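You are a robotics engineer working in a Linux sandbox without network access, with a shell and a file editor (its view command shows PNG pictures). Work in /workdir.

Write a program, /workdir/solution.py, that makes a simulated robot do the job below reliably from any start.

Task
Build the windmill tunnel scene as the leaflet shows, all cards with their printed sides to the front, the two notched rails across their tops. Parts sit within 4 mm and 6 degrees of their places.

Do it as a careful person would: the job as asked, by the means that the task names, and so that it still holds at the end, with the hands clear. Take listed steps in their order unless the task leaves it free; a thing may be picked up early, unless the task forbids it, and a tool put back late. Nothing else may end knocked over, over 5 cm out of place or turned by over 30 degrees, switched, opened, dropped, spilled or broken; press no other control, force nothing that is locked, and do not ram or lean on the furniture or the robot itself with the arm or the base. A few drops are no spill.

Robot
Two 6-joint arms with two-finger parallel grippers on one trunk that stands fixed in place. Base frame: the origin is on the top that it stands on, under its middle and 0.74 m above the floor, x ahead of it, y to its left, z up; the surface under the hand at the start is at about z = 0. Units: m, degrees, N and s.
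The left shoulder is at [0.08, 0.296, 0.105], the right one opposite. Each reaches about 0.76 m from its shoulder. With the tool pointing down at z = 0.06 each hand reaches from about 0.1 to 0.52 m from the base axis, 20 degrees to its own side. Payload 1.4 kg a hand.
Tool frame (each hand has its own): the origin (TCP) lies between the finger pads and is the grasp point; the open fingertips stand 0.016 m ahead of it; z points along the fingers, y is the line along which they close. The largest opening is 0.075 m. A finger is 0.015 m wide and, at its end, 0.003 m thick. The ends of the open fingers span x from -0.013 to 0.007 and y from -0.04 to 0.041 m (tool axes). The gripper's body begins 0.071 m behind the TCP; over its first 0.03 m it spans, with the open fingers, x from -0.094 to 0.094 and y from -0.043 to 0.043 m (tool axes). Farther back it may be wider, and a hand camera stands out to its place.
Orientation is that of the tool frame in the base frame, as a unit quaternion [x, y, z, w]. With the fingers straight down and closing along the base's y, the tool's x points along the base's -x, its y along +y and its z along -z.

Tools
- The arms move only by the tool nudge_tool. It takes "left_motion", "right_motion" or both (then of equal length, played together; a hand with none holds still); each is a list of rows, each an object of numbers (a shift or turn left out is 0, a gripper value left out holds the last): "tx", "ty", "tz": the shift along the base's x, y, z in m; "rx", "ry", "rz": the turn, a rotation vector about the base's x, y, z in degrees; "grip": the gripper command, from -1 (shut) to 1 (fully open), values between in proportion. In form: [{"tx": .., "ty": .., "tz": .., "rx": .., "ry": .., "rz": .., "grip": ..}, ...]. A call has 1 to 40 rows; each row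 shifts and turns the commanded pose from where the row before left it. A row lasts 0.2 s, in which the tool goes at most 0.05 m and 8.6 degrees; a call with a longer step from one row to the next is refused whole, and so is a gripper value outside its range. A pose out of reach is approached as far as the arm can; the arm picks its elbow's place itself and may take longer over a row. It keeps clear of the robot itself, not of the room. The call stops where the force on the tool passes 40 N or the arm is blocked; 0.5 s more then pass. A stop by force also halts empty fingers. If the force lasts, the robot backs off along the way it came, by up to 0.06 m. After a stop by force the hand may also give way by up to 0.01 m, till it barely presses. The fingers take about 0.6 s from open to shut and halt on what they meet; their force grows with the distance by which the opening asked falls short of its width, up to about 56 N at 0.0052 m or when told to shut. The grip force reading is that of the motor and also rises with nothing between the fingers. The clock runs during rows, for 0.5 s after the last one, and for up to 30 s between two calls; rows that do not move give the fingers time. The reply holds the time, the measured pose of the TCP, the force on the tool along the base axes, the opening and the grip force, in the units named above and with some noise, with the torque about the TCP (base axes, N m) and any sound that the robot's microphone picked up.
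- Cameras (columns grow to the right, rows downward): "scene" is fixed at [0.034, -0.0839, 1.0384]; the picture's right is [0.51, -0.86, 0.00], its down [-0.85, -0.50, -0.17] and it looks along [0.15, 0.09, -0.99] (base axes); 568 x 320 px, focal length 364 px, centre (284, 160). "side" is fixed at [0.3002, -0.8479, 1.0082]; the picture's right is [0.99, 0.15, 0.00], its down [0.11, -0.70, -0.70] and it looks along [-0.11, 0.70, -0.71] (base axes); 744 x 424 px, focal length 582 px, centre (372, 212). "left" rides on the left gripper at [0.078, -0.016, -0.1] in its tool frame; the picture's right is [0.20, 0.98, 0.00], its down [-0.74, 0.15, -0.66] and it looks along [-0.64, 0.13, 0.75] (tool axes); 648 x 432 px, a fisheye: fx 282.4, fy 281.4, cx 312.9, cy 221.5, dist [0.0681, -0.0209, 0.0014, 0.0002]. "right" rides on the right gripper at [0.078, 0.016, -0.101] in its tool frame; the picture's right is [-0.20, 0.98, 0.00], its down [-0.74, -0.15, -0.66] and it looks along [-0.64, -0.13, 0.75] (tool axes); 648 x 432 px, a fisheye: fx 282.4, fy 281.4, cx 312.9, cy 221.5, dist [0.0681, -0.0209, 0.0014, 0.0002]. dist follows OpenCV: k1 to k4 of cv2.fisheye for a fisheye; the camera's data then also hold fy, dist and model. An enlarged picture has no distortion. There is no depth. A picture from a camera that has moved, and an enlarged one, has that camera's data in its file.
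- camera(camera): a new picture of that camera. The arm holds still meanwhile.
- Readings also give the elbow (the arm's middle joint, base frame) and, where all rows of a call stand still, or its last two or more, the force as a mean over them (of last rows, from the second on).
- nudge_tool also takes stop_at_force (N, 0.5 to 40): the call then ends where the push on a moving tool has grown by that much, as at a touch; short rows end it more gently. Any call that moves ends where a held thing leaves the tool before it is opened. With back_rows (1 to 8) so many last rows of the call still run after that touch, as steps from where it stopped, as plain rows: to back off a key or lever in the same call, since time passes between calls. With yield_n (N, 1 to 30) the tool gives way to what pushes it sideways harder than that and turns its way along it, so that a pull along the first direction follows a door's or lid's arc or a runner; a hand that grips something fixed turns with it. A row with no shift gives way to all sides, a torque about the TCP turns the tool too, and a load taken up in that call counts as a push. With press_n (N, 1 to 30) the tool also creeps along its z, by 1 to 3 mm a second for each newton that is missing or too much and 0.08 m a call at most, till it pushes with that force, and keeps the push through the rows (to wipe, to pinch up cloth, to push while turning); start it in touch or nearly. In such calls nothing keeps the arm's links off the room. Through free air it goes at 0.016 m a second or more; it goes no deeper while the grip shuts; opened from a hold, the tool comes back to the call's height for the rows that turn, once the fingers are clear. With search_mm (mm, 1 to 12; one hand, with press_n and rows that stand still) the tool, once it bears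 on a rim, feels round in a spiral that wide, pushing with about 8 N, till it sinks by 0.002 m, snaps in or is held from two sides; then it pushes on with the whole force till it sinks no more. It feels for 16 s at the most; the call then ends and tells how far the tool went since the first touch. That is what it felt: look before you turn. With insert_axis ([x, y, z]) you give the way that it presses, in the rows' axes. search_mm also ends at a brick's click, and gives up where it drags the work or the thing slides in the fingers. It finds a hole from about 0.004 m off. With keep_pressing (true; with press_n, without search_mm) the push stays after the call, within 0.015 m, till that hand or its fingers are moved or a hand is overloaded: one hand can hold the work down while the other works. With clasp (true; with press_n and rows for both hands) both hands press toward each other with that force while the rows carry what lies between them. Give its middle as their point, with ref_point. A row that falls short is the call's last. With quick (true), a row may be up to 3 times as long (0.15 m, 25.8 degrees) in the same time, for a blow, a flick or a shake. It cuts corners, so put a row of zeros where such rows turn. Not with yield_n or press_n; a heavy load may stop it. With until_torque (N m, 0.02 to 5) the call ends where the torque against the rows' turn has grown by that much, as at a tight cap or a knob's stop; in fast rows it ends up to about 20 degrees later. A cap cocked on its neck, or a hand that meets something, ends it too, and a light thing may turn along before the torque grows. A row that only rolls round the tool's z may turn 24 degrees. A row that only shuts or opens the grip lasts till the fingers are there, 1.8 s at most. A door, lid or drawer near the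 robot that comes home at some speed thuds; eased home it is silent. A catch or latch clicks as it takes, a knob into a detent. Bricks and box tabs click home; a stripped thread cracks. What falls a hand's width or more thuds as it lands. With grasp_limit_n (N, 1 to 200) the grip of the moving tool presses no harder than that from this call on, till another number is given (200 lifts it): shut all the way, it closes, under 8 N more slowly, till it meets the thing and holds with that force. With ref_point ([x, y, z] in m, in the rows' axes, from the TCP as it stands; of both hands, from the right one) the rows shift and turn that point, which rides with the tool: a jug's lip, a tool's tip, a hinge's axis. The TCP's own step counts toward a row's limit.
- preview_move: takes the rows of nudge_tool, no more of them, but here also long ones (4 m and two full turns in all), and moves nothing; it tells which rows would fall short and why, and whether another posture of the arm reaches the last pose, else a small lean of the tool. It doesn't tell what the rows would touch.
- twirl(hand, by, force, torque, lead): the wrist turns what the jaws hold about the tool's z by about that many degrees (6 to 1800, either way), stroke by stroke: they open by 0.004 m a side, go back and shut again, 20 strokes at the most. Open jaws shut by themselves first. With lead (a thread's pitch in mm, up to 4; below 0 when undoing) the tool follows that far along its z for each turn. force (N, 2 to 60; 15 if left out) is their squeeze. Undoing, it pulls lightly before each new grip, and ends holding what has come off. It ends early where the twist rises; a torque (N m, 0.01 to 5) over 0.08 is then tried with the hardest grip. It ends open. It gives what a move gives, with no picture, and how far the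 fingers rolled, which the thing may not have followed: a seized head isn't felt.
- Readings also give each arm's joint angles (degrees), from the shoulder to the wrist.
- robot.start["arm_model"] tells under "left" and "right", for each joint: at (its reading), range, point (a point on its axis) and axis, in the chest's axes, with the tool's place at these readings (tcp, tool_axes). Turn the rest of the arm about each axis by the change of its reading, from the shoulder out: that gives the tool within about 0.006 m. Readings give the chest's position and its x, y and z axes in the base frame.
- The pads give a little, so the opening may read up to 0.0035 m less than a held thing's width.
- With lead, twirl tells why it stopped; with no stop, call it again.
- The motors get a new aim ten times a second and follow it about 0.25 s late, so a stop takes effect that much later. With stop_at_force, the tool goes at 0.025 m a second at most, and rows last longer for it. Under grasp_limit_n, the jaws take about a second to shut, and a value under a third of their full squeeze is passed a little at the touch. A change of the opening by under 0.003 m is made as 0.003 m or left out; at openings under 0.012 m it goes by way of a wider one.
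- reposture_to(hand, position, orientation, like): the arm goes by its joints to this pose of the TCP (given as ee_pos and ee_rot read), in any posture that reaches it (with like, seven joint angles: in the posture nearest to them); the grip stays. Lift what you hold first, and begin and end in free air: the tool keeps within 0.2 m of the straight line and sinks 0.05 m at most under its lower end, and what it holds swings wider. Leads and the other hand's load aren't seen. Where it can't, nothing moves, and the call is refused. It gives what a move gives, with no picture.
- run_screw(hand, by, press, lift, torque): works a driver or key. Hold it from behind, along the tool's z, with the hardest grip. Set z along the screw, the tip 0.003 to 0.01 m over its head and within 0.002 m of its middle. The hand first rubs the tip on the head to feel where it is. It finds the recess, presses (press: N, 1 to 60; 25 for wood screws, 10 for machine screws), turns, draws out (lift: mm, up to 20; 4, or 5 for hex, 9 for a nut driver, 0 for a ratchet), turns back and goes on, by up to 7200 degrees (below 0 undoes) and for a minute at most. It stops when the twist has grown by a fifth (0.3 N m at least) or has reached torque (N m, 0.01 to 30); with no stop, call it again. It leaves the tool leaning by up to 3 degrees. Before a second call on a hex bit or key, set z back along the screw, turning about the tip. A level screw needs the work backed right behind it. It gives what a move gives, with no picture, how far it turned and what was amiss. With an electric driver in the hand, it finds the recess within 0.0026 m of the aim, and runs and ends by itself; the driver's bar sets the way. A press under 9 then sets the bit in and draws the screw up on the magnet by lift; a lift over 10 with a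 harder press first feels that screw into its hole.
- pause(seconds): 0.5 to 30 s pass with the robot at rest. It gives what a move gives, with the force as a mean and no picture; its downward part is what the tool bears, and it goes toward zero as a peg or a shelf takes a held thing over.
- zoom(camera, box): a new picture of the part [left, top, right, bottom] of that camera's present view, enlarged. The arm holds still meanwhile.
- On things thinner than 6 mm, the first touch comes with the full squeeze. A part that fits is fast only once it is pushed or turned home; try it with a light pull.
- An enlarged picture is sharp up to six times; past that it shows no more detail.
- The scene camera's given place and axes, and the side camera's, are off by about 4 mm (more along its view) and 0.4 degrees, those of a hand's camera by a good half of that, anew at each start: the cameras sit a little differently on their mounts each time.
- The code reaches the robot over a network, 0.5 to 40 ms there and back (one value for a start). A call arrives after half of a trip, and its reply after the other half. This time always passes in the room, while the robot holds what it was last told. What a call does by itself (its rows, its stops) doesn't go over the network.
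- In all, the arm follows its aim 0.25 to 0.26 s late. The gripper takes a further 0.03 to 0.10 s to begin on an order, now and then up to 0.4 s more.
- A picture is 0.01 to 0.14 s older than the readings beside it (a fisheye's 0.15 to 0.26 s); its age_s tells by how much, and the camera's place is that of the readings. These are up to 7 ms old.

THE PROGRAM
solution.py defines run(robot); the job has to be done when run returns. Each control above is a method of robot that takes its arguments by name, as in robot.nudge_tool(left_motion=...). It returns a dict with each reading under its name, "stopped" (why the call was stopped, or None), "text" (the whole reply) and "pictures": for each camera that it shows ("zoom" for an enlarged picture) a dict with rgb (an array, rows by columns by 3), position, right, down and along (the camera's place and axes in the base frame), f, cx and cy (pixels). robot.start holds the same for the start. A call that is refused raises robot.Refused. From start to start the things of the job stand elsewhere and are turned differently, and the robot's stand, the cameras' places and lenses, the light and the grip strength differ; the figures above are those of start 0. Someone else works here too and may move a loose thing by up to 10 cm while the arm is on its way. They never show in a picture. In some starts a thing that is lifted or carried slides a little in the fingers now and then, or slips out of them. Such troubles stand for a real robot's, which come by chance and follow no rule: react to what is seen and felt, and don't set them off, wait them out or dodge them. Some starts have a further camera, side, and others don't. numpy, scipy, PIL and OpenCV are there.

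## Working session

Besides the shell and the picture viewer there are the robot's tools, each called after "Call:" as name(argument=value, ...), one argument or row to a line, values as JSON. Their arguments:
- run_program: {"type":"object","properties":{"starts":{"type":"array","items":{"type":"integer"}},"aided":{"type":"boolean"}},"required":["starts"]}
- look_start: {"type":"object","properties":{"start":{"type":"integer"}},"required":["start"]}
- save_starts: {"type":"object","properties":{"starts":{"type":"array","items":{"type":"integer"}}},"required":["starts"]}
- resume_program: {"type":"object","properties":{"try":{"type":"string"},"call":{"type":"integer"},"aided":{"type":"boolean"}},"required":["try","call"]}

Start 0 reads:
clock: 0.0
left_ee_pos: [0.3873, 0.2213, 0.1279]
left_ee_rot: [0.001, 1.0, -0.001, -0.01]
left_contact_force: [-0.1, -0.3, 0.2]
left_moment: [0.0, -0.02, 0.01]
left_gripper_width: 0.075
left_gripper_force: 0.1
left_joint angles: [11.9, 25.2, 0.0, 73.2, 82.6, 89.7, 11.8]
left_elbow: [0.1901, 0.2731, 0.3441]
right_ee_pos: [0.3965, -0.2956, 0.1271]
right_ee_rot: [0.001, 1.0, 0.003, -0.009]
right_contact_force: [-0.5, 0.7, 0.3]
right_moment: [-0.02, 0.01, 0.01]
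right_gripper_width: 0.075
right_gripper_force: 0.1
right_joint angles: [0.5, 25.5, 0.0, 73.0, 82.5, 89.7, 0.6]
right_elbow: [0.1939, -0.299, 0.3431]
chest position: [-0.0, -0.0, 0.1051]
chest axes: [[1.0, 0.0, 0.0], [0.0, 1.0, 0.0], [0.0, 0.0, 1.0]]
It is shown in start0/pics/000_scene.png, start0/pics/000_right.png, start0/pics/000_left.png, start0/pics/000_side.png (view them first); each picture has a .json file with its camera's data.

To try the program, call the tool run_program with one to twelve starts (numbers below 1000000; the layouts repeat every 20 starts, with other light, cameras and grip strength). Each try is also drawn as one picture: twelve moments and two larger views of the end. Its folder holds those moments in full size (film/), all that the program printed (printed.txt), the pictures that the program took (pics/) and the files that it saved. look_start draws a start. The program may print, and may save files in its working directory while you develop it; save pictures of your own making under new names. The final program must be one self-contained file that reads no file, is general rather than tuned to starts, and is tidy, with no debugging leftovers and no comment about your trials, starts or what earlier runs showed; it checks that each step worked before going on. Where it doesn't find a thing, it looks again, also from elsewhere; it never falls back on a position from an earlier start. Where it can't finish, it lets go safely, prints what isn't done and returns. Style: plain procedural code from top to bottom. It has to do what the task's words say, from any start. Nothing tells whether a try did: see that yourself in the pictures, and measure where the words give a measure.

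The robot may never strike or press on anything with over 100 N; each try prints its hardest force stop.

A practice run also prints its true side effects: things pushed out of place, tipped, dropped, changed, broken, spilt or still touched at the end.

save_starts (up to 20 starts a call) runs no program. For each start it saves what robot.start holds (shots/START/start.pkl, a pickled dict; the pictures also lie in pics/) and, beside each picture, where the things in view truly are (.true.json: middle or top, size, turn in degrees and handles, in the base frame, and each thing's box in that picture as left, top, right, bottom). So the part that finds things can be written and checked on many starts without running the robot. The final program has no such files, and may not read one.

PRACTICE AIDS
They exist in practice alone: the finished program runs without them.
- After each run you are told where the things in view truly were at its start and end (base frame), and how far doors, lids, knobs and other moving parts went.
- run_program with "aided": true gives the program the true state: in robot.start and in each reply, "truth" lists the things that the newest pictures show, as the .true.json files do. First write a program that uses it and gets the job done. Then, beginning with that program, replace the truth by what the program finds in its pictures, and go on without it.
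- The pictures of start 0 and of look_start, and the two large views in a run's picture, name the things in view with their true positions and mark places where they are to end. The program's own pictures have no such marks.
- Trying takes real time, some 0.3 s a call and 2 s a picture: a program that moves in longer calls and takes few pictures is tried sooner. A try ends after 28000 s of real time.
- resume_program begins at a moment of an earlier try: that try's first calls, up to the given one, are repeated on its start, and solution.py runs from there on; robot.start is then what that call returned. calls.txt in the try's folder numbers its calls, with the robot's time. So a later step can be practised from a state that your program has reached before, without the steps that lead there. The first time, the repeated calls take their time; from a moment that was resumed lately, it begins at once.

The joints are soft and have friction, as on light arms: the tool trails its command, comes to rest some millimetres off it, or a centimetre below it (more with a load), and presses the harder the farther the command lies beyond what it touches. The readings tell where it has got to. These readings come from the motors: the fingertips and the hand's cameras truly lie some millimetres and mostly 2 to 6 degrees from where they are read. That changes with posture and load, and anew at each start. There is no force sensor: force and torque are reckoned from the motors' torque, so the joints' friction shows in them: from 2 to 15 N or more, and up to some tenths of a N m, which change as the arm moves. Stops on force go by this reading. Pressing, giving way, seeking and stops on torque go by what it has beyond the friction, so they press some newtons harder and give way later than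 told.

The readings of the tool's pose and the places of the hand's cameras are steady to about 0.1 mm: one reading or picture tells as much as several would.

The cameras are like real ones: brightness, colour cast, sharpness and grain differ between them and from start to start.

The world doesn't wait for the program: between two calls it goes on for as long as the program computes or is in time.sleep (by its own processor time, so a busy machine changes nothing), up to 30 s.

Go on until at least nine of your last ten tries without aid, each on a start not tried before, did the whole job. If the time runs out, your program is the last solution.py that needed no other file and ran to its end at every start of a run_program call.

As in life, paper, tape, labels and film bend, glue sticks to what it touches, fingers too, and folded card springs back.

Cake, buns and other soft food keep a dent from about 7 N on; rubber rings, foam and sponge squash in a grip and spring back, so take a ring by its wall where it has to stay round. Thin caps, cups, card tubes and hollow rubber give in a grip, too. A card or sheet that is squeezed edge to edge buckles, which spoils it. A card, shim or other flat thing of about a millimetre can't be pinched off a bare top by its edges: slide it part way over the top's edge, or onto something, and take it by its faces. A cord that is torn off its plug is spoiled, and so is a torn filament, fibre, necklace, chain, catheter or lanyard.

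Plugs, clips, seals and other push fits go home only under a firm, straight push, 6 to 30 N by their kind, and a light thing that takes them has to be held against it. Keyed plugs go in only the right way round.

```bash
cd /workdir; ls -laR . | head -50; cat start0/pics/*.json; nproc; free -g; python3 -V; pip list 2>/dev/null
```

```text
.:
total 16
drwxr-xr-x  4 agent agent 4096 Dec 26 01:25 .
drwxr-xr-x 22 root  root  4096 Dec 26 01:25 ..
drwxr-xr-x  2 agent agent 4096 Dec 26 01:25 pics
drwxr-xr-x  3 agent agent 4096 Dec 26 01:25 start0

./pics:
total 8
drwxr-xr-x 2 agent agent 4096 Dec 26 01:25 .
drwxr-xr-x 4 agent agent 4096 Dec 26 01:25 ..

./start0:
total 12
drwxr-xr-x 3 agent agent 4096 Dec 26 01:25 .
drwxr-xr-x 4 agent agent 4096 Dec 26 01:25 ..
drwxr-xr-x 2 agent agent 4096 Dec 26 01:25 pics

./start0/pics:
total 1660
drwxr-xr-x 2 agent agent   4096 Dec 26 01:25 .
drwxr-xr-x 3 agent agent   4096 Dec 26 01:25 ..
-rw-r--r-- 1 agent agent    271 Jan  1  1970 000_left.json
-rw-r--r-- 1 agent agent 421039 Jan  1  1970 000_left.png
-rw-r--r-- 1 agent agent    275 Jan  1  1970 000_right.json
-rw-r--r-- 1 agent agent 372201 Jan  1  1970 000_right.png
-rw-r--r-- 1 agent agent    198 Jan  1  1970 000_scene.json
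-rw-r--r-- 1 agent agent 332072 Jan  1  1970 000_scene.png
-rw-r--r-- 1 agent agent    198 Jan  1  1970 000_side.json
-rw-r--r-- 1 agent agent 541002 Jan  1  1970 000_side.png
{"position": [0.3113, 0.206, 0.229], "right": [-0.2019, 0.9794, 0.002], "down": [0.7508, 0.1534, 0.6425], "along": [0.6289, 0.1313, -0.7663], "f": 282.4, "cx": 312.9, "cy": 221.5, "fy": 281.4, "dist": [0.0681, -0.0209, 0.0014, 0.0002], "model": "fisheye", "age_s": 0.229}{"position": [0.321, -0.2801, 0.2299], "right": [0.2052, 0.9787, 0.0018], "down": [0.7497, -0.1584, 0.6426], "along": [0.6292, -0.1306, -0.7662], "f": 282.4, "cx": 312.9, "cy": 221.5, "fy": 281.4, "dist": [0.0681, -0.0209, 0.0014, 0.0002], "model": "fisheye", "age_s": 0.173}{"position": [0.034, -0.0839, 1.0384], "right": [0.5078, -0.8615, 0.0], "down": [-0.8491, -0.5005, -0.1688], "along": [0.1454, 0.0857, -0.9857], "f": 363.5, "cx": 284.0, "cy": 160.0, "age_s": 0.053}{"position": [0.3002, -0.8479, 1.0082], "right": [0.9885, 0.1512, 0.0], "down": [0.1074, -0.7026, -0.7034], "along": [-0.1063, 0.6953, -0.7108], "f": 582.5, "cx": 372.0, "cy": 212.0, "age_s": 0.023}2
               total        used        free      shared  buff/cache   available
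Mem:               3           0           3           0           0           3
Swap:              0           0           0
Python 3.13.15
```

View /workdir/start0/pics/000_scene.png

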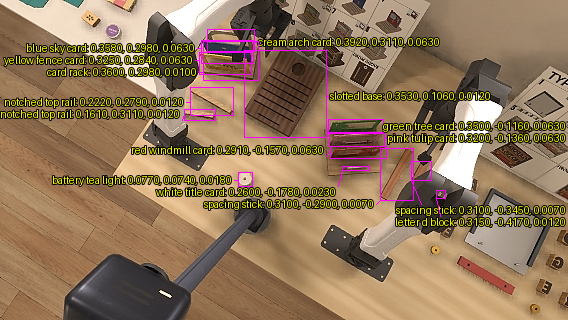

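View /workdir/start0/pics/000_right.png

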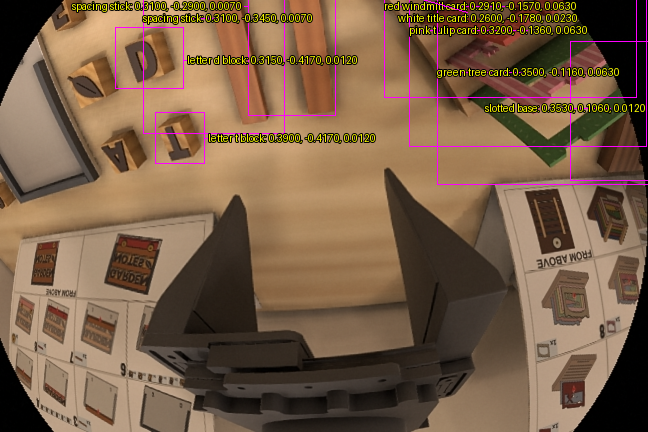

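View /workdir/start0/pics/000_left.png

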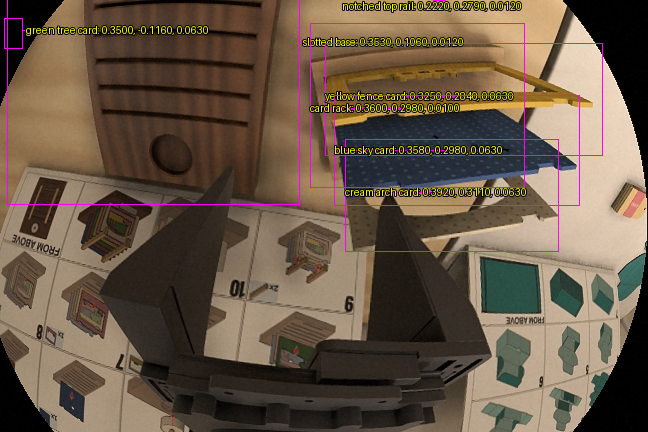

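View /workdir/start0/pics/000_side.png

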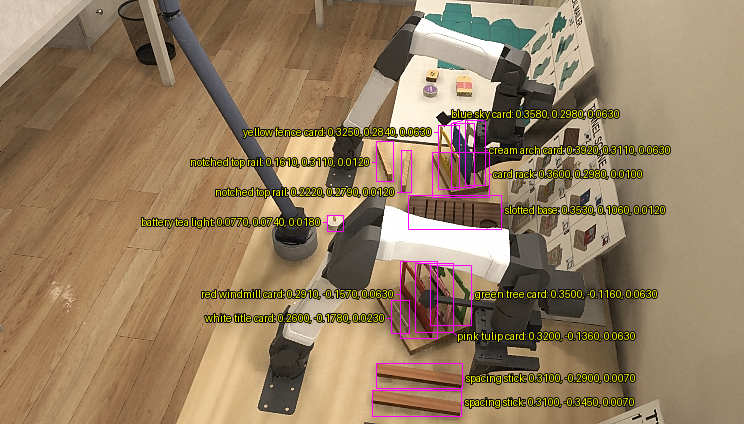

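Call:
save_starts(
  starts=[0,1,2,3,4,5,6,7,8,9,10,11,12,13,14,15,16,17,18,19],
)

```text
shots/0: start.pkl, pics/000_scene.true.json, pics/000_right.true.json, pics/000_left.true.json, pics/000_side.true.json
shots/1: start.pkl, pics/000_scene.true.json, pics/000_right.true.json, pics/000_left.true.json, pics/000_side.true.json
shots/2: start.pkl, pics/000_scene.true.json, pics/000_right.true.json, pics/000_left.true.json, pics/000_side.true.json
shots/3: start.pkl, pics/000_scene.true.json, pics/000_right.true.json, pics/000_left.true.json, pics/000_side.true.json
shots/4: start.pkl, pics/000_scene.true.json, pics/000_right.true.json, pics/000_left.true.json, pics/000_side.true.json
shots/5: start.pkl, pics/000_scene.true.json, pics/000_right.true.json, pics/000_left.true.json, pics/000_side.true.json
shots/6: start.pkl, pics/000_scene.true.json, pics/000_right.true.json, pics/000_left.true.json, pics/000_side.true.json
shots/7: start.pkl, pics/000_scene.true.json, pics/000_right.true.json, pics/000_left.true.json, pics/000_side.true.json
shots/8: start.pkl, pics/000_scene.true.json, pics/000_right.true.json, pics/000_left.true.json, pics/000_side.true.json
shots/9: start.pkl, pics/000_scene.true.json, pics/000_right.true.json, pics/000_left.true.json, pics/000_side.true.json
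shots/10: start.pkl, pics/000_scene.true.json, pics/000_right.true.json, pics/000_left.true.json, pics/000_side.true.json
shots/11: start.pkl, pics/000_scene.true.json, pics/000_right.true.json, pics/000_left.true.json, pics/000_side.true.json
shots/12: start.pkl, pics/000_scene.true.json, pics/000_right.true.json, pics/000_left.true.json, pics/000_side.true.json
shots/13: start.pkl, pics/000_scene.true.json, pics/000_right.true.json, pics/000_left.true.json, pics/000_side.true.json
shots/14: start.pkl, pics/000_scene.true.json, pics/000_right.true.json, pics/000_left.true.json, pics/000_side.true.json
shots/15: start.pkl, pics/000_scene.true.json, pics/000_right.true.json, pics/000_left.true.json, pics/000_side.true.json
shots/16: start.pkl, pics/000_scene.true.json, pics/000_right.true.json, pics/000_left.true.json, pics/000_side.true.json
shots/17: start.pkl, pics/000_scene.true.json, pics/000_right.true.json, pics/000_left.true.json, pics/000_side.true.json
shots/18: start.pkl, pics/000_scene.true.json, pics/000_right.true.json, pics/000_left.true.json, pics/000_side.true.json
shots/19: start.pkl, pics/000_scene.true.json, pics/000_right.true.json, pics/000_left.true.json, pics/000_side.true.json
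```

Call:
look_start(
  start=1,
)

```text
clock: 0.0
left_ee_pos: [0.194, 0.5233, 0.1212]
left_ee_rot: [0.0, 1.0, 0.005, 0.001]
left_contact_force: [0.1, -0.6, -0.1]
left_moment: [0.0, 0.02, -0.01]
left_gripper_width: 0.0749
left_gripper_force: 0.1
left_joint angles: [-51.3, 2.4, 0.0, 103.0, 74.1, 90.3, -51.3]
left_elbow: [0.0789, 0.3239, 0.3691]
right_ee_pos: [0.3977, -0.2964, 0.1247]
right_ee_rot: [0.002, 1.0, 0.003, -0.005]
right_contact_force: [-0.3, 0.2, -0.1]
right_moment: [0.0, 0.01, -0.04]
right_gripper_width: 0.0749
right_gripper_force: 0.1
right_joint angles: [0.4, 25.3, 0.0, 73.7, 81.6, 89.7, 0.6]
right_elbow: [0.1928, -0.2991, 0.3441]
chest position: [0.0001, -0.0001, 0.1049]
chest axes: [[1.0, 0.0, 0.0], [0.0, 1.0, 0.0], [0.0, 0.0, 1.0]]
pictures: runs/002_start1/pics/000_scene.png, runs/002_start1/pics/000_right.png, runs/002_start1/pics/000_left.png, runs/002_start1/pics/000_side.png
```

View /workdir/runs/002_start1/pics/000_scene.png

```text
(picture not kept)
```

View /workdir/runs/002_start1/pics/000_side.png

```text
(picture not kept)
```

```bash
cd /workdir; mkdir -p dev; cat > dev/lay.py <<'E'
import json,glob,pickle,numpy as np
for s in range(20):
    T={}
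    for f in glob.glob(f'shots/{s}/pics/*.true.json'):
        for t in json.load(open(f))['things']:
            T[(t['name'],tuple(t['centre']))]=t
    d=pickle.load(open(f'shots/{s}/start.pkl','rb'))
    print('== start',s,list(d['pictures']),'L',d['left_ee_pos'],'R',d['right_ee_pos'], 'scene',d['pictures']['scene']['position'],d['pictures']['scene']['f'],d['pictures']['scene']['rgb'].shape, 'chest', d['chest position'])
    for k in sorted(T):
        t=T[k]
        if 'letter' in t['name'] : continue
        print('   ',t['name'],t['centre'],t['size'],t['yaw'],t['tilt'], {a:b for a,b in t.items() if a not in('name','centre','size','yaw','tilt','foot_top_z','box')} or '')
E
python3 dev/lay.py > dev/lay.txt; head -150 dev/lay.txt; grep == dev/lay.txt
python3 - <<'E'
import cv2,numpy as np
ims=[cv2.resize(cv2.imread(f'/workdir/shots/{s}/pics/000_scene.png'),(568,320)) for s in range(20)]
for k in range(2):
    sub=ims[k*10:(k+1)*10]+[ims[0]*0]*2
    cv2.imwrite(f'/workdir/dev/scenes{k}.png',np.vstack([np.hstack(sub[i*3:i*3+3]) for i in range(4)]))
E
```

```text
== start 0 ['scene', 'right', 'left', 'side'] L [0.3873, 0.2213, 0.1279] R [0.3965, -0.2956, 0.1271] scene [ 0.034  -0.0839  1.0384] 363.5 (320, 568, 3) chest [-0.0, -0.0, 0.1051]
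    battery tea light [0.077, 0.074, 0.018] [0.038, 0.038, 0.035] -74.0 0 
    blue sky card [0.358, 0.298, 0.063] [0.13, 0.003, 0.116] -67.0 2 
    card rack [0.36, 0.298, 0.01] [0.148, 0.1, 0.019] -67.0 0 
    cream arch card [0.392, 0.311, 0.063] [0.13, 0.003, 0.116] -67.0 2 
    green tree card [0.35, -0.116, 0.063] [0.13, 0.003, 0.116] -56.0 2 
    notched top rail [0.161, 0.311, 0.012] [0.012, 0.136, 0.024] 22.0 0 
    notched top rail [0.222, 0.279, 0.012] [0.012, 0.136, 0.024] 1.0 0 
    pink tulip card [0.32, -0.136, 0.063] [0.13, 0.003, 0.116] -56.0 2 
    red windmill card [0.291, -0.157, 0.063] [0.13, 0.003, 0.116] -56.0 2 
    slotted base [0.353, 0.106, 0.012] [0.152, 0.218, 0.024] -89.0 0 
    spacing stick [0.31, -0.345, 0.007] [0.16, 0.021, 0.013] 0.0 0 
    spacing stick [0.31, -0.29, 0.007] [0.16, 0.021, 0.013] 0.0 0 
    white title card [0.26, -0.178, 0.023] [0.07, 0.002, 0.036] -56.0 0 
    yellow fence card [0.325, 0.284, 0.063] [0.13, 0.003, 0.116] -67.0 2 
== start 1 ['scene', 'right', 'left', 'side'] L [0.194, 0.5233, 0.1212] R [0.3977, -0.2964, 0.1247] scene [-0.0722 -0.0636  1.0655] 439.6 (320, 568, 3) chest [0.0001, -0.0001, 0.1049]
    battery tea light [0.086, 0.083, 0.018] [0.038, 0.038, 0.035] -95.0 0 
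    blue sky card [0.381, 0.356, 0.063] [0.13, 0.003, 0.116] -107.0 2 
    cream arch card [0.416, 0.345, 0.063] [0.13, 0.003, 0.116] -107.0 2 
    green tree card [0.43, -0.095, 0.063] [0.13, 0.003, 0.116] -101.0 2 
    notched top rail [0.165, 0.32, 0.012] [0.012, 0.136, 0.024] -16.0 0 
    notched top rail [0.262, 0.303, 0.012] [0.012, 0.136, 0.024] 172.0 0 
    pink tulip card [0.395, -0.088, 0.063] [0.13, 0.003, 0.116] -101.0 2 
    red windmill card [0.359, -0.081, 0.063] [0.13, 0.003, 0.116] -101.0 2 
    slotted base [0.325, 0.128, 0.012] [0.152, 0.218, 0.024] -94.0 0 
    spacing stick [0.31, -0.295, 0.007] [0.16, 0.021, 0.013] 0.0 0 
    spacing stick [0.31, -0.24, 0.007] [0.16, 0.021, 0.013] 0.0 0 
    white title card [0.322, -0.074, 0.023] [0.07, 0.002, 0.036] -101.0 0 
    yellow fence card [0.347, 0.366, 0.063] [0.13, 0.003, 0.116] -107.0 2 
== start 2 ['scene', 'right', 'left', 'side'] L [0.3955, 0.2958, 0.1231] R [0.3992, -0.2966, 0.1272] scene [ 0.2933 -0.0125  1.015 ] 361.0 (320, 568, 3) chest [-0.0001, -0.0001, 0.1053]
    battery tea light [0.176, -0.065, 0.018] [0.038, 0.038, 0.035] -136.0 0 
    blue sky card [0.386, 0.275, 0.063] [0.13, 0.003, 0.116] -87.0 2 
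    card rack [0.388, 0.275, 0.01] [0.148, 0.1, 0.019] -87.0 0 
    cream arch card [0.422, 0.277, 0.063] [0.13, 0.003, 0.116] -87.0 2 
    green tree card [0.398, -0.14, 0.063] [0.13, 0.003, 0.116] -103.0 2 
    notched top rail [0.194, 0.3, 0.012] [0.012, 0.136, 0.024] 32.0 0 
    notched top rail [0.288, 0.28, 0.012] [0.012, 0.136, 0.024] 178.0 0 
    pink tulip card [0.363, -0.132, 0.063] [0.13, 0.003, 0.116] -103.0 2 
    red windmill card [0.328, -0.124, 0.063] [0.13, 0.003, 0.116] -103.0 2 
    slotted base [0.382, 0.072, 0.012] [0.152, 0.218, 0.024] -89.0 0 
    spacing stick [0.36, -0.345, 0.007] [0.16, 0.021, 0.013] 0.0 0 
    spacing stick [0.36, -0.29, 0.007] [0.16, 0.021, 0.013] 0.0 0 
    white title card [0.291, -0.116, 0.023] [0.07, 0.002, 0.036] -103.0 0 
    yellow fence card [0.35, 0.273, 0.063] [0.13, 0.003, 0.116] -87.0 2 
== start 3 ['scene', 'right', 'left', 'side'] L [0.3964, 0.2964, 0.1355] R [0.3969, -0.2964, 0.1211] scene [-0.1648 -0.0298  1.3284] 439.6 (320, 568, 3) chest [-0.0001, 0.0, 0.1049]
    battery tea light [0.204, -0.025, 0.018] [0.038, 0.038, 0.035] -104.0 0 
    blue sky card [0.414, 0.283, 0.063] [0.13, 0.003, 0.116] -96.0 2 
    card rack [0.416, 0.283, 0.01] [0.148, 0.1, 0.019] -96.0 0 
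    cream arch card [0.45, 0.279, 0.063] [0.13, 0.003, 0.116] -96.0 2 
    green tree card [0.446, -0.127, 0.063] [0.13, 0.003, 0.116] -100.0 2 
    notched top rail [0.186, 0.285, 0.012] [0.012, 0.136, 0.024] -8.0 0 
    notched top rail [0.274, 0.294, 0.012] [0.012, 0.136, 0.024] 9.0 0 
    pink tulip card [0.41, -0.121, 0.063] [0.13, 0.003, 0.116] -100.0 2 
    red windmill card [0.375, -0.115, 0.063] [0.13, 0.003, 0.116] -100.0 2 
    slotted base [0.221, 0.113, 0.012] [0.152, 0.218, 0.024] -87.0 0 
    spacing stick [0.36, -0.345, 0.007] [0.16, 0.021, 0.013] 0.0 0 
    spacing stick [0.36, -0.29, 0.007] [0.16, 0.021, 0.013] 0.0 0 
    white title card [0.337, -0.108, 0.023] [0.07, 0.002, 0.036] -100.0 0 
    yellow fence card [0.379, 0.286, 0.063] [0.13, 0.003, 0.116] -96.0 2 
== start 4 ['scene', 'right', 'left', 'side'] L [0.194, 0.5226, 0.1251] R [0.3971, -0.2968, 0.1217] scene [ 0.0478 -0.1945  1.0267] 365.8 (320, 568, 3) chest [-0.0, -0.0, 0.1051]
    battery tea light [0.133, 0.023, 0.018] [0.038, 0.038, 0.035] 49.0 0 
    blue sky card [0.399, 0.362, 0.063] [0.13, 0.003, 0.116] -93.0 2 
    cream arch card [0.434, 0.36, 0.063] [0.13, 0.003, 0.116] -93.0 2 
    green tree card [0.397, -0.084, 0.063] [0.13, 0.003, 0.116] -86.0 2 
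    notched top rail [0.145, 0.288, 0.012] [0.012, 0.136, 0.024] -17.0 0 
    notched top rail [0.24, 0.323, 0.012] [0.012, 0.136, 0.024] 35.0 0 
    pink tulip card [0.361, -0.087, 0.063] [0.13, 0.003, 0.116] -86.0 2 
    red windmill card [0.325, -0.09, 0.063] [0.13, 0.003, 0.116] -86.0 2 
    slotted base [0.321, 0.136, 0.012] [0.152, 0.218, 0.024] -83.0 0 
    spacing stick [0.36, -0.295, 0.007] [0.16, 0.021, 0.013] 0.0 0 
    spacing stick [0.36, -0.24, 0.007] [0.16, 0.021, 0.013] 0.0 0 
    white title card [0.288, -0.092, 0.023] [0.07, 0.002, 0.036] -86.0 0 
    yellow fence card [0.363, 0.364, 0.063] [0.13, 0.003, 0.116] -93.0 2 
== start 5 ['scene', 'right', 'left', 'side'] L [0.3973, 0.2959, 0.1256] R [0.3982, -0.2965, 0.1211] scene [ 0.0094 -0.1     1.013 ] 306.8 (320, 568, 3) chest [-0.0, -0.0001, 0.105]
    battery tea light [0.102, -0.01, 0.018] [0.038, 0.038, 0.035] -165.0 0 
    blue sky card [0.38, 0.244, 0.063] [0.13, 0.003, 0.116] -91.0 2 
    card rack [0.316, -0.153, 0.01] [0.148, 0.136, 0.019] -84.0 0 
    card rack [0.382, 0.244, 0.01] [0.148, 0.1, 0.019] -91.0 0 
    cream arch card [0.42, 0.244, 0.063] [0.13, 0.003, 0.116] -91.0 3 
    green tree card [0.371, -0.148, 0.063] [0.13, 0.003, 0.116] -84.0 2 
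    notched top rail [0.185, 0.259, 0.012] [0.012, 0.136, 0.024] 7.0 0 
    notched top rail [0.236, 0.221, 0.012] [0.012, 0.136, 0.024] -5.0 0 
    pink tulip card [0.335, -0.151, 0.063] [0.13, 0.003, 0.116] -84.0 2 
    red windmill card [0.299, -0.155, 0.063] [0.13, 0.003, 0.116] -84.0 2 
    slotted base [0.31, 0.044, 0.012] [0.152, 0.218, 0.024] -80.0 0 
    spacing stick [0.31, -0.395, 0.007] [0.16, 0.021, 0.013] 0.0 0 
    spacing stick [0.31, -0.34, 0.007] [0.16, 0.021, 0.013] 0.0 0 
    white title card [0.262, -0.158, 0.023] [0.07, 0.002, 0.036] -84.0 0 
    yellow fence card [0.344, 0.245, 0.063] [0.13, 0.003, 0.116] -91.0 2 
== start 6 ['scene', 'right', 'left', 'side'] L [0.397, 0.2963, 0.1269] R [0.3973, -0.2959, 0.1236] scene [ 0.0283 -0.1031  1.0468] 439.6 (320, 568, 3) chest [-0.0001, 0.0001, 0.105]
    battery tea light [0.09, 0.066, 0.018] [0.038, 0.038, 0.035] -139.0 0 
    blue sky card [0.345, 0.345, 0.063] [0.13, 0.003, 0.116] -80.0 2 
    card rack [0.346, 0.345, 0.01] [0.148, 0.1, 0.019] -80.0 0 
    cream arch card [0.38, 0.351, 0.063] [0.13, 0.003, 0.116] -80.0 2 
    green tree card [0.351, -0.089, 0.063] [0.13, 0.003, 0.116] -117.0 2 
    notched top rail [0.169, 0.305, 0.012] [0.012, 0.136, 0.024] 9.0 0 
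    notched top rail [0.228, 0.317, 0.012] [0.012, 0.136, 0.024] 3.0 0 
    pink tulip card [0.319, -0.073, 0.063] [0.13, 0.003, 0.116] -117.0 2 
    red windmill card [0.287, -0.057, 0.063] [0.13, 0.003, 0.116] -117.0 2 
    slotted base [0.281, 0.136, 0.012] [0.152, 0.218, 0.024] -90.0 0 
    spacing stick [0.31, -0.295, 0.007] [0.16, 0.021, 0.013] 0.0 0 
    spacing stick [0.31, -0.24, 0.007] [0.16, 0.021, 0.013] 0.0 0 
    white title card [0.253, -0.04, 0.023] [0.07, 0.002, 0.036] -117.0 0 
    yellow fence card [0.309, 0.339, 0.063] [0.13, 0.003, 0.116] -80.0 2 
== start 7 ['scene', 'right', 'left', 'side'] L [0.3056, 0.2965, 0.123] R [0.3968, -0.2984, 0.1261] scene [-0.0101 -0.1022  0.9843] 378.9 (320, 568, 3) chest [-0.0001, 0.0001, 0.1051]
    battery tea light [0.154, 0.115, 0.018] [0.038, 0.038, 0.035] 16.0 0 
    blue sky card [0.382, 0.247, 0.063] [0.13, 0.003, 0.116] -94.0 2 
    card rack [0.351, -0.169, 0.01] [0.148, 0.136, 0.019] -112.0 0 
    card rack [0.384, 0.247, 0.01] [0.148, 0.1, 0.019] -94.0 0 
    cream arch card [0.418, 0.245, 0.063] [0.13, 0.003, 0.116] -94.0 2 
    green tree card [0.403, -0.19, 0.063] [0.13, 0.003, 0.116] -112.0 2 
    notched top rail [0.195, 0.232, 0.012] [0.012, 0.136, 0.024] -13.0 0 
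    notched top rail [0.28, 0.223, 0.012] [0.012, 0.136, 0.024] 16.0 0 
    pink tulip card [0.369, -0.177, 0.063] [0.13, 0.003, 0.116] -112.0 2 
    red windmill card [0.336, -0.163, 0.063] [0.13, 0.003, 0.116] -112.0 2 
    slotted base [0.331, 0.051, 0.012] [0.152, 0.218, 0.024] 83.0 0 
    spacing stick [0.31, -0.395, 0.007] [0.16, 0.021, 0.013] 0.0 0 
    spacing stick [0.31, -0.34, 0.007] [0.16, 0.021, 0.013] 0.0 0 
    white title card [0.301, -0.149, 0.023] [0.07, 0.002, 0.036] -112.0 0 
    yellow fence card [0.346, 0.25, 0.063] [0.13, 0.003, 0.116] -94.0 2 
== start 8 ['scene', 'right', 'left', 'side'] L [0.388, 0.2209, 0.1192] R [0.3967, -0.2964, 0.1206] scene [-0.0443  0.4139  1.3217] 439.6 (320, 568, 3) chest [-0.0, 0.0001, 0.105]
    battery tea light [0.164, 0.092, 0.018] [0.038, 0.038, 0.035] 151.0 0 
    blue sky card [0.398, 0.341, 0.063] [0.13, 0.003, 0.116] -87.0 2 
    card rack [0.4, 0.341, 0.01] [0.148, 0.1, 0.019] -87.0 0 
    cream arch card [0.434, 0.342, 0.063] [0.13, 0.003, 0.116] -87.0 2 
    green tree card [0.397, -0.096, 0.063] [0.13, 0.003, 0.116] -95.0 2 
    notched top rail [0.211, 0.276, 0.012] [0.012, 0.136, 0.024] 7.0 0 
    notched top rail [0.294, 0.319, 0.012] [0.012, 0.136, 0.024] 13.0 0 
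    pink tulip card [0.361, -0.093, 0.063] [0.13, 0.003, 0.116] -95.0 2 
    red windmill card [0.325, -0.09, 0.063] [0.13, 0.003, 0.116] -95.0 2 
    slotted base [0.375, 0.133, 0.012] [0.152, 0.218, 0.024] -82.0 0 
    spacing stick [0.36, -0.295, 0.007] [0.16, 0.021, 0.013] 0.0 0 
    spacing stick [0.36, -0.24, 0.007] [0.16, 0.021, 0.013] 0.0 0 
    white title card [0.288, -0.087, 0.023] [0.07, 0.002, 0.036] -95.0 0 
    yellow fence card [0.362, 0.339, 0.063] [0.13, 0.003, 0.116] -87.0 2 
== start 9 ['scene', 'right', 'left', 'side'] L [0.399, 0.2954, 0.1468] R [0.3953, -0.2957, 0.1231] scene [0.0708 0.0069 0.9914] 402.2 (320, 568, 3) chest [-0.0, 0.0001, 0.1049]
    battery tea light [0.275, -0.078, 0.018] [0.038, 0.038, 0.035] -104.0 0 
    blue sky card [0.402, 0.314, 0.063] [0.13, 0.003, 0.116] -90.0 2 
    card rack [0.404, 0.314, 0.01] [0.148, 0.1, 0.019] -90.0 0 
    cream arch card [0.438, 0.314, 0.063] [0.13, 0.003, 0.116] -90.0 2 
    green tree card [0.455, -0.16, 0.063] [0.13, 0.003, 0.116] -104.0 2 
    notched top rail [0.18, 0.263, 0.012] [0.012, 0.136, 0.024] -26.0 0 
    notched top rail [0.263, 0.307, 0.012] [0.012, 0.136, 0.024] 2.0 0 
    pink tulip card [0.42, -0.151, 0.063] [0.13, 0.003, 0.116] -104.0 2 
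    red windmill card [0.385, -0.143, 0.063] [0.13, 0.003, 0.116] -104.0 2 
    slotted base [0.346, 0.104, 0.012] [0.152, 0.218, 0.024] -85.0 0 
    spacing stick [0.36, -0.345, 0.007] [0.16, 0.021, 0.013] 0.0 0 
    spacing stick [0.36, -0.29, 0.007] [0.16, 0.021, 0.013] 0.0 0 
    white title card [0.349, -0.134, 0.023] [0.07, 0.002, 0.036] -104.0 0 
    yellow fence card [0.366, 0.314, 0.063] [0.13, 0.003, 0.116] -90.0 2 
== start 0 ['scene', 'right', 'left', 'side'] L [0.3873, 0.2213, 0.1279] R [0.3965, -0.2956, 0.1271] scene [ 0.034  -0.0839  1.0384] 363.5 (320, 568, 3) chest [-0.0, -0.0, 0.1051]
== start 1 ['scene', 'right', 'left', 'side'] L [0.194, 0.5233, 0.1212] R [0.3977, -0.2964, 0.1247] scene [-0.0722 -0.0636  1.0655] 439.6 (320, 568, 3) chest [0.0001, -0.0001, 0.1049]
== start 2 ['scene', 'right', 'left', 'side'] L [0.3955, 0.2958, 0.1231] R [0.3992, -0.2966, 0.1272] scene [ 0.2933 -0.0125  1.015 ] 361.0 (320, 568, 3) chest [-0.0001, -0.0001, 0.1053]
== start 3 ['scene', 'right', 'left', 'side'] L [0.3964, 0.2964, 0.1355] R [0.3969, -0.2964, 0.1211] scene [-0.1648 -0.0298  1.3284] 439.6 (320, 568, 3) chest [-0.0001, 0.0, 0.1049]
== start 4 ['scene', 'right', 'left', 'side'] L [0.194, 0.5226, 0.1251] R [0.3971, -0.2968, 0.1217] scene [ 0.0478 -0.1945  1.0267] 365.8 (320, 568, 3) chest [-0.0, -0.0, 0.1051]
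== start 5 ['scene', 'right', 'left', 'side'] L [0.3973, 0.2959, 0.1256] R [0.3982, -0.2965, 0.1211] scene [ 0.0094 -0.1     1.013 ] 306.8 (320, 568, 3) chest [-0.0, -0.0001, 0.105]
== start 6 ['scene', 'right', 'left', 'side'] L [0.397, 0.2963, 0.1269] R [0.3973, -0.2959, 0.1236] scene [ 0.0283 -0.1031  1.0468] 439.6 (320, 568, 3) chest [-0.0001, 0.0001, 0.105]
== start 7 ['scene', 'right', 'left', 'side'] L [0.3056, 0.2965, 0.123] R [0.3968, -0.2984, 0.1261] scene [-0.0101 -0.1022  0.9843] 378.9 (320, 568, 3) chest [-0.0001, 0.0001, 0.1051]
== start 8 ['scene', 'right', 'left', 'side'] L [0.388, 0.2209, 0.1192] R [0.3967, -0.2964, 0.1206] scene [-0.0443  0.4139  1.3217] 439.6 (320, 568, 3) chest [-0.0, 0.0001, 0.105]
== start 9 ['scene', 'right', 'left', 'side'] L [0.399, 0.2954, 0.1468] R [0.3953, -0.2957, 0.1231] scene [0.0708 0.0069 0.9914] 402.2 (320, 568, 3) chest [-0.0, 0.0001, 0.1049]
== start 10 ['scene', 'right', 'left', 'side'] L [0.3941, 0.296, 0.1396] R [0.3992, -0.296, 0.1271] scene [ 0.0962 -0.1452  1.031 ] 340.4 (320, 568, 3) chest [-0.0002, 0.0001, 0.1049]
== start 11 ['scene', 'right', 'left', 'side'] L [0.3059, 0.2962, 0.1205] R [0.3969, -0.2957, 0.1245] scene [-0.1018  0.0196  0.9504] 396.1 (320, 568, 3) chest [0.0, 0.0, 0.1051]
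== start 12 ['scene', 'right', 'left', 'side'] L [0.3051, 0.2967, 0.1288] R [0.3972, -0.2965, 0.1212] scene [ 0.0191 -0.1658  1.0036] 439.6 (320, 568, 3) chest [-0.0001, 0.0, 0.1051]
== start 13 ['scene', 'right', 'left', 'side'] L [0.3064, 0.2966, 0.1171] R [0.3967, -0.296, 0.1211] scene [ 0.0125 -0.1318  1.025 ] 358.9 (320, 568, 3) chest [-0.0001, -0.0, 0.105]
== start 14 ['scene', 'right', 'left', 'side'] L [0.387, 0.2209, 0.1302] R [0.3967, -0.2959, 0.1208] scene [0.0937 0.3664 1.3291] 439.6 (320, 568, 3) chest [0.0001, -0.0, 0.105]
== start 15 ['scene', 'right', 'left', 'side'] L [0.3964, 0.2964, 0.1295] R [0.3975, -0.2955, 0.1206] scene [ 0.0341 -0.0067  1.0514] 307.7 (320, 568, 3) chest [-0.0, -0.0, 0.1051]
== start 16 ['scene', 'right', 'left', 'side'] L [0.3052, 0.2964, 0.1247] R [0.3963, -0.2961, 0.1219] scene [ 0.1193 -0.1435  0.9923] 323.0 (320, 568, 3) chest [-0.0001, 0.0001, 0.1049]
== start 17 ['scene', 'right', 'left', 'side'] L [0.3966, 0.296, 0.1251] R [0.397, -0.2961, 0.1201] scene [ 0.0904 -0.103   1.03  ] 405.6 (320, 568, 3) chest [0.0001, -0.0001, 0.105]
== start 18 ['scene', 'right', 'left', 'side'] L [0.3048, 0.2966, 0.1292] R [0.3982, -0.2961, 0.1202] scene [ 0.0559 -0.0384  1.0151] 326.2 (320, 568, 3) chest [-0.0002, -0.0001, 0.105]
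== start 19 ['scene', 'right', 'left', 'side'] L [0.1925, 0.5238, 0.1218] R [0.3973, -0.2963, 0.1052] scene [ 0.0549 -0.138   1.0529] 319.4 (320, 568, 3) chest [-0.0001, -0.0, 0.105]
```

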